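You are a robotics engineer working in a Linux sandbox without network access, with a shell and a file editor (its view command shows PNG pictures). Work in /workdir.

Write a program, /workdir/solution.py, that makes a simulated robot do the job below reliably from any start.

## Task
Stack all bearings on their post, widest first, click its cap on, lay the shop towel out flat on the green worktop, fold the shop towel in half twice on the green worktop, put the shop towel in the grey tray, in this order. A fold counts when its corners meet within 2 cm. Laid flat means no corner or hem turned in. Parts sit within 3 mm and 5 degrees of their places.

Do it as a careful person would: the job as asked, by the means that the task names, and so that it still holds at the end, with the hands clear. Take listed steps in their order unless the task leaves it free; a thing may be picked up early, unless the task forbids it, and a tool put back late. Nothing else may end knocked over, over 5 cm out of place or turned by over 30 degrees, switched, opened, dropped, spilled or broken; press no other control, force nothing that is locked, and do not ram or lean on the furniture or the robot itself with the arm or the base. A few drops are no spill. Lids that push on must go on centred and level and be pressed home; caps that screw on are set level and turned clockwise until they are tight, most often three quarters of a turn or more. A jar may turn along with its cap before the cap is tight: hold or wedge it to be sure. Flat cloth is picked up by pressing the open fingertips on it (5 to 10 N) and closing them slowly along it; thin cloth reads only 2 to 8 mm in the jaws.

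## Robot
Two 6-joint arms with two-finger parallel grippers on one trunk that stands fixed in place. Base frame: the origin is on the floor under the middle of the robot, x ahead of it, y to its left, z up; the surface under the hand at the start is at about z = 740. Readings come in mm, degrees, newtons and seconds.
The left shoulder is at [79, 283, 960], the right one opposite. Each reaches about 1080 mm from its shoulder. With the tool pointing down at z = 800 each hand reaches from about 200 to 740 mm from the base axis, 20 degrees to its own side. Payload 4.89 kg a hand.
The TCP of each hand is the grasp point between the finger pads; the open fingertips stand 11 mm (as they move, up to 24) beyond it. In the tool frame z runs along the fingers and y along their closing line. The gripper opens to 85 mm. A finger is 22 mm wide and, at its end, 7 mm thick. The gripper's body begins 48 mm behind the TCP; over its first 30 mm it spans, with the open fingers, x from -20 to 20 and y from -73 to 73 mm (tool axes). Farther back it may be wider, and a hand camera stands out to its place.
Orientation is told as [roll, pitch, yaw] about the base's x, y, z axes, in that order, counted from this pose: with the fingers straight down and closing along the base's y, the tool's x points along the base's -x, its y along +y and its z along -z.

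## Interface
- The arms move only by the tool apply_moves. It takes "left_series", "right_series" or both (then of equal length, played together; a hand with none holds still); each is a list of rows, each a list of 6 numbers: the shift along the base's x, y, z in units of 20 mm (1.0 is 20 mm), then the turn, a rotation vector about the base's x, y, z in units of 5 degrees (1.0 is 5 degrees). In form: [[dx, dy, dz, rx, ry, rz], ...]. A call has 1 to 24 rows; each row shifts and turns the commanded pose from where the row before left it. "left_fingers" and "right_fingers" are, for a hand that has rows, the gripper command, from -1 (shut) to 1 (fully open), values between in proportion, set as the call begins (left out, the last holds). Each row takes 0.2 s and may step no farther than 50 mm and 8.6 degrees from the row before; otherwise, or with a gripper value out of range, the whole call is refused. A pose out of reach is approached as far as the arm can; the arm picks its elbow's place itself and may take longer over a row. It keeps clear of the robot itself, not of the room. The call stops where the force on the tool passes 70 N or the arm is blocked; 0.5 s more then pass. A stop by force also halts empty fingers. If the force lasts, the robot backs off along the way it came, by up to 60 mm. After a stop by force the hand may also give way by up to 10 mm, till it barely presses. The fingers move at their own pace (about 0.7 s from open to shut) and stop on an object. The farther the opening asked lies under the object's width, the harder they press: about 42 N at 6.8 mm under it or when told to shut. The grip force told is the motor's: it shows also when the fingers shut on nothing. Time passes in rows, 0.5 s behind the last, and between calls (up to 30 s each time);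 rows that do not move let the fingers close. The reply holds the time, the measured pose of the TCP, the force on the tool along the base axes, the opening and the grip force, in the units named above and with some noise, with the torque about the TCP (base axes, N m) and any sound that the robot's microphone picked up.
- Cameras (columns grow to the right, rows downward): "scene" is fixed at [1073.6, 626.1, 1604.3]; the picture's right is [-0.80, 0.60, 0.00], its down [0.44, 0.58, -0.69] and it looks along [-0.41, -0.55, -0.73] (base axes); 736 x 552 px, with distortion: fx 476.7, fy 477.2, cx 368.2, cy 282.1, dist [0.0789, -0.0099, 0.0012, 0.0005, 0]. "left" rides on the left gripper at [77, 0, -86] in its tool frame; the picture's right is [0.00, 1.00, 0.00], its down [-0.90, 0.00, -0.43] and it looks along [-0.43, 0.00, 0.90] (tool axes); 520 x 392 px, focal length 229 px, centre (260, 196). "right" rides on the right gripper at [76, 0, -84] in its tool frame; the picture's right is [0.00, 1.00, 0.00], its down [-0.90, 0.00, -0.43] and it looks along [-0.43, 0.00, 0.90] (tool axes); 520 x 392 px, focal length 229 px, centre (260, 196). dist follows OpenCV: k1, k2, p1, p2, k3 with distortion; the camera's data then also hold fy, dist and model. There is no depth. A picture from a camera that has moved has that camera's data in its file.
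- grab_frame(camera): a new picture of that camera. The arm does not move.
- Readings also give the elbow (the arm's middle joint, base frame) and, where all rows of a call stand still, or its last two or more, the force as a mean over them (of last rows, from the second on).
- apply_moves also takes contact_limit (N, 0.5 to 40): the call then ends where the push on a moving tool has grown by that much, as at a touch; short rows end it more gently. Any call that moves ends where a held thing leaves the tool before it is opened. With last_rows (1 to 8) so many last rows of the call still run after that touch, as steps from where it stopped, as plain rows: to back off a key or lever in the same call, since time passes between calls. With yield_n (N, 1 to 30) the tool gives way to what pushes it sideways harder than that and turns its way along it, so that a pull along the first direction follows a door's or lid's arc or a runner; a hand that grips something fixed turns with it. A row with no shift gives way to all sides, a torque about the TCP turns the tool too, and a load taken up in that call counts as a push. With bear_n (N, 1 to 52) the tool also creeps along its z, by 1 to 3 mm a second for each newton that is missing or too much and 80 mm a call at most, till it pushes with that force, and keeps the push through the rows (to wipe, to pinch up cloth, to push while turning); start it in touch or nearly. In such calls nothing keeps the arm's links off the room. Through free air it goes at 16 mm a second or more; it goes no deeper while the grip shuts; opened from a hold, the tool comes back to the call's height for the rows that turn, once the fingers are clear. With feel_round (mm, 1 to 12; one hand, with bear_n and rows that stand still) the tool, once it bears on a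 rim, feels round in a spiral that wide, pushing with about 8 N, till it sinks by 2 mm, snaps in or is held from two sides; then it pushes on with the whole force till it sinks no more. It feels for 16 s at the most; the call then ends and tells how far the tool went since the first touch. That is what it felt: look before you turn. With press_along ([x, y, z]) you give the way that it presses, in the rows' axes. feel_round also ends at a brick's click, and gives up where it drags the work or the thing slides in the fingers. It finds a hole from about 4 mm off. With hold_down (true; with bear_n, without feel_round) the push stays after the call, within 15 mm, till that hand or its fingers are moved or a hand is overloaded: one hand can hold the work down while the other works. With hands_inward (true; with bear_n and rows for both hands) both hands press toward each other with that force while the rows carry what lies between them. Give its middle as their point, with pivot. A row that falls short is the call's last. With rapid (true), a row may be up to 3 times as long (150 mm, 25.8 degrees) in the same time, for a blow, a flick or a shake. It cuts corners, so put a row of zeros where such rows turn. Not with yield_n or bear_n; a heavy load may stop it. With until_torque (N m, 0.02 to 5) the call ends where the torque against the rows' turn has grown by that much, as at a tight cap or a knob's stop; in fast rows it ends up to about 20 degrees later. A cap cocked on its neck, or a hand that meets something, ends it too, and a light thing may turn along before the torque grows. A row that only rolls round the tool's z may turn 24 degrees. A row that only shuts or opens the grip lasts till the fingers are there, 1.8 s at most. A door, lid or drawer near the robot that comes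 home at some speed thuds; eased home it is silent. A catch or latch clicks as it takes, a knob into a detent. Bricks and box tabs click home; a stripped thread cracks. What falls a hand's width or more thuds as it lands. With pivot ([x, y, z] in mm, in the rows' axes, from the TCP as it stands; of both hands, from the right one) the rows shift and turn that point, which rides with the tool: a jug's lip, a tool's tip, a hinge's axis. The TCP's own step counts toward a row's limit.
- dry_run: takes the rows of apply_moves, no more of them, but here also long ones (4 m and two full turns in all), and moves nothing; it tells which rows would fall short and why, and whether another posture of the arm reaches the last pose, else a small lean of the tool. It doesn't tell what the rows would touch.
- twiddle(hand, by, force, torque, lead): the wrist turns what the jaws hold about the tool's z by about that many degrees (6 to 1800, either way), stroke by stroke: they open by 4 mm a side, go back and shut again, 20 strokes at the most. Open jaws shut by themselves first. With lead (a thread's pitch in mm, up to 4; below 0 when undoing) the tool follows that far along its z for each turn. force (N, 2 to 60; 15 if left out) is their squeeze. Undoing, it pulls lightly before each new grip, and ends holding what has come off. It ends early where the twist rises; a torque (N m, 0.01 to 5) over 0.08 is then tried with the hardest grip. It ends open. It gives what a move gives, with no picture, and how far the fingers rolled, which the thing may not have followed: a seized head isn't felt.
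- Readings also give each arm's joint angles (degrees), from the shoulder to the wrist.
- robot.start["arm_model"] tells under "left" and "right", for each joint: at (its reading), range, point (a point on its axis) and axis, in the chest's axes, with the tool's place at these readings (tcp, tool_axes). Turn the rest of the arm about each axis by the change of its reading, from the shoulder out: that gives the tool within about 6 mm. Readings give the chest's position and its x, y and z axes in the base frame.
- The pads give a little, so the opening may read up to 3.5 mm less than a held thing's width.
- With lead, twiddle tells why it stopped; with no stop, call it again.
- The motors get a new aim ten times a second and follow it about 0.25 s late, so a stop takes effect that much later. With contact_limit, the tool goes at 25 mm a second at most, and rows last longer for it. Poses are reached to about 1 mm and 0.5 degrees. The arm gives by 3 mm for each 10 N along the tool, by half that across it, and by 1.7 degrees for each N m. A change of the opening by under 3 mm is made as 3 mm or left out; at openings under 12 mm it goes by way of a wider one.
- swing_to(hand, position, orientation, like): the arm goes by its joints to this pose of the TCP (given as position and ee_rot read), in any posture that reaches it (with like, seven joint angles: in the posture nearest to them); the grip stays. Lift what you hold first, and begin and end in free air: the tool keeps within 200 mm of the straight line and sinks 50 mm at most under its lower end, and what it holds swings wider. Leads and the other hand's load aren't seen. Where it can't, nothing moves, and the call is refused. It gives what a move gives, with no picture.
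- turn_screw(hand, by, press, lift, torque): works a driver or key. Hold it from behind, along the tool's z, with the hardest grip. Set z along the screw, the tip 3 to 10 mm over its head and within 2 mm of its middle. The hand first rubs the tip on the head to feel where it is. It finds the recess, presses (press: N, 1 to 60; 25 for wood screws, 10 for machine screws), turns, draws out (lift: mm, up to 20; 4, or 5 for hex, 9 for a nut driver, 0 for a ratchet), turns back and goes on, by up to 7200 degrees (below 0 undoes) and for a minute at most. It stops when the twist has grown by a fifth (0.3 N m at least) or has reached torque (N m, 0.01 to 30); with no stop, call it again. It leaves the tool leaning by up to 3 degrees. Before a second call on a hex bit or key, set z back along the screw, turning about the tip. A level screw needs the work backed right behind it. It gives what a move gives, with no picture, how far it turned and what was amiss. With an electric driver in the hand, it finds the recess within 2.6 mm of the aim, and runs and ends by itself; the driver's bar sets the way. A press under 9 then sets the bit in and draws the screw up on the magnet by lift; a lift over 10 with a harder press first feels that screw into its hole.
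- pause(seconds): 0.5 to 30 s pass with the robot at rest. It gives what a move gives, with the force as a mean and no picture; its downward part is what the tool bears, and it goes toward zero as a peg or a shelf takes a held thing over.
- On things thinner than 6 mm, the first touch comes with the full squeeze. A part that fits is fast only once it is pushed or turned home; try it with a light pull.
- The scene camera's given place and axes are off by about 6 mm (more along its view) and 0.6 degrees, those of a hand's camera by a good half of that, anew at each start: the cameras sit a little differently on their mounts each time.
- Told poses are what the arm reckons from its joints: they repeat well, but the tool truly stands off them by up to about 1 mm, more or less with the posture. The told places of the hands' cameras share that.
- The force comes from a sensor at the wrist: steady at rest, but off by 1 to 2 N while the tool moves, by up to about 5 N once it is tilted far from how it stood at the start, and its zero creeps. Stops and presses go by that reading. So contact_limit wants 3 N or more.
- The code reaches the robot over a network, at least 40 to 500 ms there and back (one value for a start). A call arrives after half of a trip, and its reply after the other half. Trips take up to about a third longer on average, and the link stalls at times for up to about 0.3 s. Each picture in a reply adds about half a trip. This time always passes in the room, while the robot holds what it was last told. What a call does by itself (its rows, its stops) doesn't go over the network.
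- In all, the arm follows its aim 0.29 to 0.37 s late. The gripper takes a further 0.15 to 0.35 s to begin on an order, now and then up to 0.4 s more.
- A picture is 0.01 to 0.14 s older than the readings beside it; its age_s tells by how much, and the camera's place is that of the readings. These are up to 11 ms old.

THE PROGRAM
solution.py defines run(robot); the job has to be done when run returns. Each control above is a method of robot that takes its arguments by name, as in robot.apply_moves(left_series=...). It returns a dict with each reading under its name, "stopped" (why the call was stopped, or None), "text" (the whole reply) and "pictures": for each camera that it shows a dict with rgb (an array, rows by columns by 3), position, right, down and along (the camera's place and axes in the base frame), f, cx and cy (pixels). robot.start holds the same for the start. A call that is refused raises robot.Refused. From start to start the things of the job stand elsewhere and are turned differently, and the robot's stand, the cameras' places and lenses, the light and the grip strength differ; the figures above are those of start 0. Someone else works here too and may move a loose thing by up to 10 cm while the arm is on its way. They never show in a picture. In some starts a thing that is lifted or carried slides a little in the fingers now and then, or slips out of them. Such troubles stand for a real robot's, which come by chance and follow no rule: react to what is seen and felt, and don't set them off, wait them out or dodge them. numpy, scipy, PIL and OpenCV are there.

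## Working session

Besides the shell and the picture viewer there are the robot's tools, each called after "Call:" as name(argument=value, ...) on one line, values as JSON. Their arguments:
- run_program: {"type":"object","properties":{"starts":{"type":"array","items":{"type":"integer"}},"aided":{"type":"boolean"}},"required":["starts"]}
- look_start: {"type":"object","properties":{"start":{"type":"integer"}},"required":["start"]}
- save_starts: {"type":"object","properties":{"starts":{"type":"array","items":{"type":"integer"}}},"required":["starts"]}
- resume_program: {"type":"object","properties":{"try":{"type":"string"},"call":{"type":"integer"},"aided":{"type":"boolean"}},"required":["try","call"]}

Start 0 reads:
clock: 0.0
left_position: [510.7, 348.4, 1033.0]
left_ee_rot: [-0.1, 0.1, 0.0]
left_ft_force: [0.0, 0.0, 0.0]
left_wrist_torque: [0.0, 0.0, 0.0]
left_opening: 85.1
left_finger_force: 0.1
left_joint angles: [-8.1, -5.5, 0.0, 111.4, 105.9, 89.9, -8.1]
left_elbow: [21.1, 407.1, 1382.9]
right_position: [539.5, -150.6, 1077.9]
right_ee_rot: [0.0, 0.0, 0.1]
right_ft_force: [0.0, 0.0, 0.0]
right_wrist_torque: [0.0, 0.0, 0.0]
right_opening: 85.1
right_finger_force: 0.0
right_joint angles: [15.3, 6.3, 0.0, 92.9, 99.2, 90.0, 15.2]
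right_elbow: [103.0, -401.0, 1382.0]
chest position: [0.0, -0.0, 960.0]
chest axes: [[1.0, -0.0002, 0.0], [0.0002, 1.0, 0.0], [0.0, 0.0, 1.0]]
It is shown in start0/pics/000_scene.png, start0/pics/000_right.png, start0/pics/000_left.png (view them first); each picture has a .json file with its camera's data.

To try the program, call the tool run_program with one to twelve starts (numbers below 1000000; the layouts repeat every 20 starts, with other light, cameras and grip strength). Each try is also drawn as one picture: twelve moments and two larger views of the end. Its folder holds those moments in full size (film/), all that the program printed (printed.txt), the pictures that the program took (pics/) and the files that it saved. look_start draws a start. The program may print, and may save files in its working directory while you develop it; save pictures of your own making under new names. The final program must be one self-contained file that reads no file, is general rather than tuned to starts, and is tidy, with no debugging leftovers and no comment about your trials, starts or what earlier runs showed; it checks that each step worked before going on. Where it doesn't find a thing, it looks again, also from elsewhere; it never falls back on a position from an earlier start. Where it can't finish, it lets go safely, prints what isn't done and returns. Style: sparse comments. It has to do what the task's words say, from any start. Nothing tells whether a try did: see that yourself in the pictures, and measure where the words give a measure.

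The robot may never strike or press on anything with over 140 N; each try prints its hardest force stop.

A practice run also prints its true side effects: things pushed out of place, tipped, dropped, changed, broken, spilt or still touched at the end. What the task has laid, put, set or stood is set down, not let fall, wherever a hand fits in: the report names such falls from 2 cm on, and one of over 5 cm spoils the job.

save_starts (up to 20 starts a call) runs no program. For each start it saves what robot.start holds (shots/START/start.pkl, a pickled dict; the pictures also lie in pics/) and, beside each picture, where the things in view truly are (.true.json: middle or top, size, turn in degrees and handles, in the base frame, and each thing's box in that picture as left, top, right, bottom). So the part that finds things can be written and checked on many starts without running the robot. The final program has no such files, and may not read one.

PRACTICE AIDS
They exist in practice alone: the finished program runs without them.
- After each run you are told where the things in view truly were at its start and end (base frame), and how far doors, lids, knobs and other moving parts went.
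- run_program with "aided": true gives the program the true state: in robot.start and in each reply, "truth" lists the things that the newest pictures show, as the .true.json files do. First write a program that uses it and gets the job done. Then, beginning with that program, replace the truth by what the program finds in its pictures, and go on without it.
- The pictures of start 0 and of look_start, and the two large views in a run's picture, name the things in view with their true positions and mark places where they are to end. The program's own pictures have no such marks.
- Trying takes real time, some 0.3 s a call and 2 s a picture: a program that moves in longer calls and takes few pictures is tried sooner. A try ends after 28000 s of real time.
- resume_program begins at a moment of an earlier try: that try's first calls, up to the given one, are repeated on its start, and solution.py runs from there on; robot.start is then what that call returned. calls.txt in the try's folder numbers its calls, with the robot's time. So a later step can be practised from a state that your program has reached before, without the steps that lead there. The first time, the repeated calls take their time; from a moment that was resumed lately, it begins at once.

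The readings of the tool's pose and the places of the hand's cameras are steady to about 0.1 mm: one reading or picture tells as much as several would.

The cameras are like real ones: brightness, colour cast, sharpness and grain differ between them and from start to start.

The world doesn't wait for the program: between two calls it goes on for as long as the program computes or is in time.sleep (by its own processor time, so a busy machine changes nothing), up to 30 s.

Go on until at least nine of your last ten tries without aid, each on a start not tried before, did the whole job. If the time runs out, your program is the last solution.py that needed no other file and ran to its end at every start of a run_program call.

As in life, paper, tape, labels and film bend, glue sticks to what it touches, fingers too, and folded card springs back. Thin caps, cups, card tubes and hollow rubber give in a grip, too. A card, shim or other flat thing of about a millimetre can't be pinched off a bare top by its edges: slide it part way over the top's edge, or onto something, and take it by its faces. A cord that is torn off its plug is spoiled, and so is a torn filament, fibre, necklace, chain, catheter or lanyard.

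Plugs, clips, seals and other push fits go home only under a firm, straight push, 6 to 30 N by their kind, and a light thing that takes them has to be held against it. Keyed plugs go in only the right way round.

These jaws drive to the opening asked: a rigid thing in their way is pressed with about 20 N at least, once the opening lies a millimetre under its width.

```bash
cd /workdir; ls -laR . | head -50; cat start0/pics/*.json; nproc; free -g; python3 -c "import cv2, scipy, numpy; print(cv2.__version__, scipy.__version__, numpy.__version__)"; python3 --version
```

```text
.:
total 16
drwxr-xr-x  4 agent agent 4096 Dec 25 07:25 .
drwxr-xr-x 22 root  root  4096 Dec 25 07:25 ..
drwxr-xr-x  2 agent agent 4096 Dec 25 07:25 pics
drwxr-xr-x  3 agent agent 4096 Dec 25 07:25 start0

./pics:
total 8
drwxr-xr-x 2 agent agent 4096 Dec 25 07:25 .
drwxr-xr-x 4 agent agent 4096 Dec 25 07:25 ..

./start0:
total 12
drwxr-xr-x 3 agent agent 4096 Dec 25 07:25 .
drwxr-xr-x 4 agent agent 4096 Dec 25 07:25 ..
drwxr-xr-x 2 agent agent 4096 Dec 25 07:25 pics

./start0/pics:
total 1096
drwxr-xr-x 2 agent agent   4096 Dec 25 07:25 .
drwxr-xr-x 3 agent agent   4096 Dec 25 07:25 ..
-rw-r--r-- 1 agent agent    195 Jan  1  1970 000_left.json
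-rw-r--r-- 1 agent agent 280614 Jan  1  1970 000_left.png
-rw-r--r-- 1 agent agent    196 Jan  1  1970 000_right.json
-rw-r--r-- 1 agent agent 268243 Jan  1  1970 000_right.png
-rw-r--r-- 1 agent agent    275 Jan  1  1970 000_scene.json
-rw-r--r-- 1 agent agent 544987 Jan  1  1970 000_scene.png
{"position": [434.6, 347.2, 1118.6], "right": [0.0016, 1.0, -0.0031], "down": [0.9033, -0.0002, 0.4292], "along": [0.4292, -0.0035, -0.9033], "f": 229.0, "cx": 260.0, "cy": 196.0, "age_s": 0.034}{"position": [461.8, -150.9, 1162.9], "right": [0.0006, 1.0, -0.0012], "down": [0.9022, -0.0001, 0.4313], "along": [0.4313, -0.0013, -0.9022], "f": 229.0, "cx": 260.0, "cy": 196.0, "age_s": 0.027}{"position": [1073.6, 626.1, 1604.3], "right": [-0.8007, 0.5991, 0.0], "down": [0.4357, 0.5824, -0.6863], "along": [-0.4111, -0.5495, -0.7274], "f": 476.7, "cx": 368.2, "cy": 282.1, "fy": 477.2, "dist": [0.0789, -0.0099, 0.0012, 0.0005, 0], "model": "radial", "age_s": 0.099}2
               total        used        free      shared  buff/cache   available
Mem:               3           0           3           0           0           3
Swap:              0           0           0
4.12.0 1.16.1 2.3.5
Python 3.13.15
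```

View /workdir/start0/pics/000_scene.png

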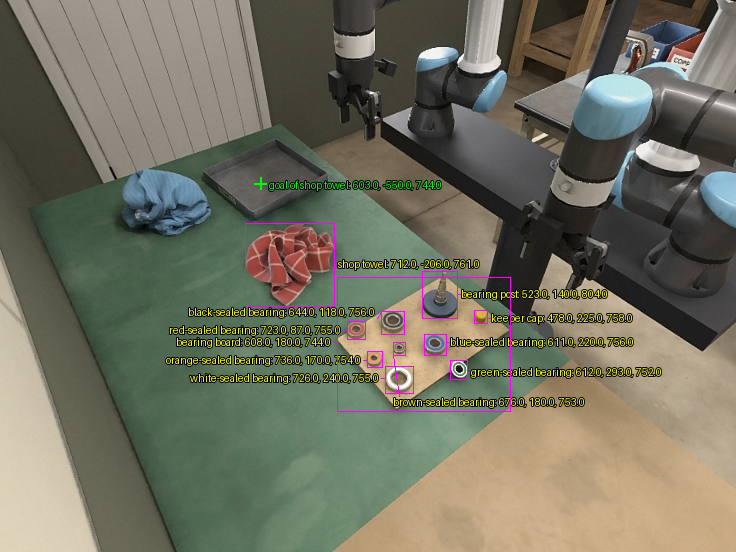

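View /workdir/start0/pics/000_right.png

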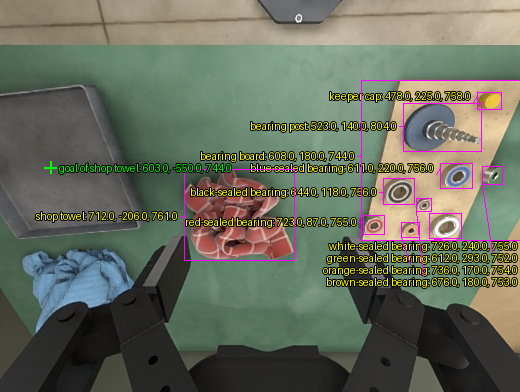

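View /workdir/start0/pics/000_left.png

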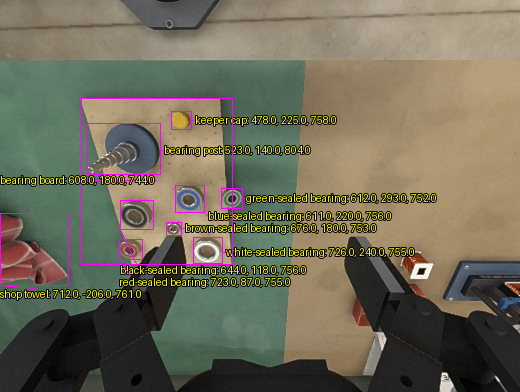

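Call:
save_starts(starts=[0,1,2,3,4,5,6,7,8,9,10,11,12,13,14,15,16,17,18,19])

```text
shots/0: start.pkl, pics/000_scene.true.json, pics/000_right.true.json, pics/000_left.true.json
shots/1: start.pkl, pics/000_scene.true.json, pics/000_right.true.json, pics/000_left.true.json
shots/2: start.pkl, pics/000_scene.true.json, pics/000_right.true.json, pics/000_left.true.json
shots/3: start.pkl, pics/000_scene.true.json, pics/000_right.true.json, pics/000_left.true.json
shots/4: start.pkl, pics/000_scene.true.json, pics/000_right.true.json, pics/000_left.true.json
shots/5: start.pkl, pics/000_scene.true.json, pics/000_right.true.json, pics/000_left.true.json
shots/6: start.pkl, pics/000_scene.true.json, pics/000_right.true.json, pics/000_left.true.json
shots/7: start.pkl, pics/000_scene.true.json, pics/000_right.true.json, pics/000_left.true.json
shots/8: start.pkl, pics/000_scene.true.json, pics/000_right.true.json, pics/000_left.true.json
shots/9: start.pkl, pics/000_scene.true.json, pics/000_right.true.json, pics/000_left.true.json
shots/10: start.pkl, pics/000_scene.true.json, pics/000_right.true.json, pics/000_left.true.json
shots/11: start.pkl, pics/000_scene.true.json, pics/000_right.true.json, pics/000_left.true.json
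shots/12: start.pkl, pics/000_scene.true.json, pics/000_right.true.json, pics/000_left.true.json
shots/13: start.pkl, pics/000_scene.true.json, pics/000_right.true.json, pics/000_left.true.json
shots/14: start.pkl, pics/000_scene.true.json, pics/000_right.true.json, pics/000_left.true.json
shots/15: start.pkl, pics/000_scene.true.json, pics/000_right.true.json, pics/000_left.true.json
shots/16: start.pkl, pics/000_scene.true.json, pics/000_right.true.json, pics/000_left.true.json
shots/17: start.pkl, pics/000_scene.true.json, pics/000_right.true.json, pics/000_left.true.json
shots/18: start.pkl, pics/000_scene.true.json, pics/000_right.true.json, pics/000_left.true.json
shots/19: start.pkl, pics/000_scene.true.json, pics/000_right.true.json, pics/000_left.true.json
```

```bash
cd /workdir; ls shots/0/pics; cat shots/0/pics/000_scene.true.json; echo; python3 -c "
import pickle
d=pickle.load(open('shots/0/start.pkl','rb'))
for k,v in d.items():
    if k=='pictures':
        for c,p in v.items(): print(c,{a:(b.shape if a=='rgb' else b) for a,b in p.items()})
    else: print(k,repr(v))
"
python3 -c "
import cv2,numpy as np
for g in range(5):
    ims=[cv2.imread(f'shots/{i}/pics/000_scene.png') for i in range(4*g,4*g+4)]
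    for i,im in enumerate(ims): cv2.putText(im,str(4*g+i),(10,30),0,1,(0,255,255),2)
    cv2.imwrite(f'pics/sc{g}.png',np.vstack([np.hstack(ims[:2]),np.hstack(ims[2:])]))
"
```

```text
000_left.json
000_left.png
000_left.true.json
000_right.json
000_right.png
000_right.true.json
000_scene.json
000_scene.png
000_scene.true.json
{"time_s": 0.0, "things": [{"name": "white-sealed bearing", "centre": [726.0, 240.0, 755.0], "size": [55.0, 55.0, 13.0], "yaw": -90.0, "tilt": 0, "foot_top_z": [749.0, 762.0], "box": [385, 366, 413, 393]}, {"name": "black-sealed bearing", "centre": [644.0, 118.0, 756.0], "size": [52.0, 52.0, 15.0], "yaw": -90.0, "tilt": 0, "foot_top_z": [749.0, 764.0], "box": [381, 311, 404, 334]}, {"name": "blue-sealed bearing", "centre": [611.0, 220.0, 756.0], "size": [47.0, 47.0, 14.0], "yaw": -28.0, "tilt": 0, "foot_top_z": [749.0, 763.0], "box": [424, 334, 446, 355]}, {"name": "red-sealed bearing", "centre": [723.0, 87.0, 755.0], "size": [40.0, 40.0, 12.0], "yaw": 39.0, "tilt": 0, "foot_top_z": [749.0, 761.0], "box": [347, 321, 365, 339]}, {"name": "green-sealed bearing", "centre": [612.0, 293.0, 752.0], "size": [35.0, 35.0, 11.0], "yaw": -130.0, "tilt": 22, "foot_top_z": [737.0, 766.0], "box": [450, 360, 467, 379]}, {"name": "orange-sealed bearing", "centre": [736.0, 170.0, 754.0], "size": [32.0, 32.0, 10.0], "yaw": -90.0, "tilt": 0, "foot_top_z": [749.0, 759.0], "box": [367, 351, 382, 367]}, {"name": "brown-sealed bearing", "centre": [676.0, 180.0, 753.0], "size": [26.0, 26.0, 8.0], "yaw": -90.0, "tilt": 0, "foot_top_z": [749.0, 757.0], "box": [393, 342, 405, 355]}, {"name": "keeper cap", "centre": [478.0, 225.0, 758.0], "size": [24.0, 24.0, 18.0], "yaw": 77.0, "tilt": 0, "foot_top_z": [749.0, 767.0], "box": [474, 310, 487, 323]}, {"name": "shop towel", "centre":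 [712.0, -206.0, 761.0], "corners": [[814.0, -269.0, 744.0], [806.0, -76.0, 744.0], [622.0, -153.0, 779.0], [653.0, -308.0, 752.0]], "top_z": 815.0, "own_corners": [[684.0, -205.0, 741.0], [627.0, -290.0, 759.0], [769.0, -255.0, 741.0], [806.0, -76.0, 744.0]], "lies_open": 0.25, "box": [245, 223, 334, 306]}, {"name": "green worktop", "top": [797.0, -210.0, 740.0], "size": [1230.0, 788.0], "yaw": -90.0}, {"name": "grey tray", "top": [603.0, -550.0, 744.0], "size": [260.0, 260.0], "yaw": -84.0}, {"name": "bearing post", "centre": [523.0, 140.0, 804.0], "size": [80.0, 80.0, 110.0], "yaw": -90.0, "tilt": 0, "foot_top_z": [749.0, 859.0], "box": [422, 271, 457, 318]}, {"name": "bearing board", "centre": [608.0, 180.0, 744.0], "size": [210.0, 320.0, 9.0], "yaw": -90.0, "tilt": 0, "foot_top_z": [740.0, 749.0], "box": [337, 277, 510, 411]}]}
stopped None
text 'clock: 0.0\nleft_position: [510.7, 348.4, 1033.0]\nleft_ee_rot: [-0.1, 0.1, 0.0]\nleft_ft_force: [0.0, 0.0, 0.0]\nleft_wrist_torque: [0.0, 0.0, 0.0]\nleft_opening: 85.1\nleft_finger_force: 0.1\nleft_joint angles: [-8.1, -5.5, 0.0, 111.4, 105.9, 89.9, -8.1]\nleft_elbow: [21.1, 407.1, 1382.9]\nright_position: [539.5, -150.6, 1077.9]\nright_ee_rot: [0.0, 0.0, 0.1]\nright_ft_force: [0.0, 0.0, 0.0]\nright_wrist_torque: [0.0, 0.0, 0.0]\nright_opening: 85.1\nright_finger_force: 0.0\nright_joint angles: [15.3, 6.3, 0.0, 92.9, 99.2, 90.0, 15.2]\nright_elbow: [103.0, -401.0, 1382.0]\nchest position: [0.0, -0.0, 960.0]\nchest axes: [[1.0, -0.0002, 0.0], [0.0002, 1.0, 0.0], [0.0, 0.0, 1.0]]'
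clock 0.0
left_position [510.7, 348.4, 1033.0]
left_ee_rot [-0.1, 0.1, 0.0]
left_ft_force [0.0, 0.0, 0.0]
left_wrist_torque [0.0, 0.0, 0.0]
left_opening 85.1
left_finger_force 0.1
left_joint angles [-8.1, -5.5, 0.0, 111.4, 105.9, 89.9, -8.1]
left_elbow [21.1, 407.1, 1382.9]
right_position [539.5, -150.6, 1077.9]
right_ee_rot [0.0, 0.0, 0.1]
right_ft_force [0.0, 0.0, 0.0]
right_wrist_torque [0.0, 0.0, 0.0]
right_opening 85.1
right_finger_force 0.0
right_joint angles [15.3, 6.3, 0.0, 92.9, 99.2, 90.0, 15.2]
right_elbow [103.0, -401.0, 1382.0]
chest position [0.0, -0.0, 960.0]
chest axes [[1.0, -0.0002, 0.0], [0.0002, 1.0, 0.0], [0.0, 0.0, 1.0]]
scene {'position': array([1073.6,  626.1, 1604.3]), 'right': array([-0.8007,  0.5991,  0.    ]), 'down': array([ 0.4357,  0.5824, -0.6863]), 'along': array([-0.4111, -0.5495, -0.7274]), 'f': 476.7, 'cx': 368.2, 'cy': 282.1, 'fy': 477.2, 'dist': array([ 0.0789, -0.0099,  0.0012,  0.0005,  0.    ]), 'model': 'radial', 'age_s': 0.099, 'rgb': (552, 736, 3)}
right {'position': array([ 461.8, -150.9, 1162.9]), 'right': array([ 6.0e-04,  1.0e+00, -1.2e-03]), 'down': array([ 9.022e-01, -1.000e-04,  4.313e-01]), 'along': array([ 0.4313, -0.0013, -0.9022]), 'f': 229.0, 'cx': 260.0, 'cy': 196.0, 'age_s': 0.027, 'rgb': (392, 520, 3)}
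left {'position': array([ 434.6,  347.2, 1118.6]), 'right': array([ 0.0016,  1.    , -0.0031]), 'down': array([ 9.033e-01, -2.000e-04,  4.292e-01]), 'along': array([ 0.4292, -0.0035, -0.9033]), 'f': 229.0, 'cx': 260.0, 'cy': 196.0, 'age_s': 0.034, 'rgb': (392, 520, 3)}
arm_model {'left': {'at': [-8.1, -5.45, 0.0, 111.4, 105.86, 89.91, -8.08], 'range': [[-170.0, 170.0], [-95.0, 112.0], [0.0, 0.0], [2.0, 164.0], [-66.0, 273.0], [-170.0, 170.0], [-175.0, 175.0]], 'point': [[60.0, 420.0, 0.0], [79.5, 283.4, 0.0], [79.5, 283.4, 0.0], [21.0, 407.4, 423.1], [394.2, 460.5, 315.3], [412.1, 334.8, 315.3], [510.9, 348.7, 215.2]], 'axis': [[0.0, 0.0, -1.0], [-0.141, 0.99, 0.0], [0.0, 0.0, 0.0], [-0.141, 0.99, 0.0], [0.141, -0.99, 0.0], [0.99, 0.141, -0.0016], [0.0014, 0.0018, 1.0]], 'slides': [False, False, False, False, False, False, False], 'tcp': [510.7, 348.4, 73.1], 'tool_axes': [[-1.0, -0.0005, 0.0014], [-0.0005, 1.0, -0.0018], [-0.0014, -0.0018, -1.0]]}, 'right': {'at': [15.25, 6.26, 0.0, 92.94, 99.24, 90.01, 15.18], 'range': [[-170.0, 170.0], [-95.0, 112.0], [0.0, 0.0], [2.0, 164.0], [-66.0, 273.0], [-170.0, 170.0], [-175.0, 175.0]], 'point': [[60.0, -420.0, 0.0], [23.7, -286.9, 0.0], [23.7, -286.9, 0.0], [102.9, -401.1, 422.5], [476.2, -299.3, 359.8], [442.8, -176.7, 359.8], [539.4, -150.4, 259.9]], 'axis': [[0.0, 0.0, 1.0], [-0.263, 0.9648, 0.0], [0.0, 0.0, 0.0], [-0.263, 0.9648, 0.0], [0.263, -0.9648, 0.0], [-0.9648, -0.263, -0.0008], [0.0008, 0.0, -1.0]], 'slides': [False, False, False, False, False, False, False], 'tcp': [539.5, -150.4, 117.8], 'tool_axes': [[-1.0, -0.0013, -0.0008], [-0.0013, 1.0, 0.0], [0.0008, 0.0, -1.0]]}}
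```

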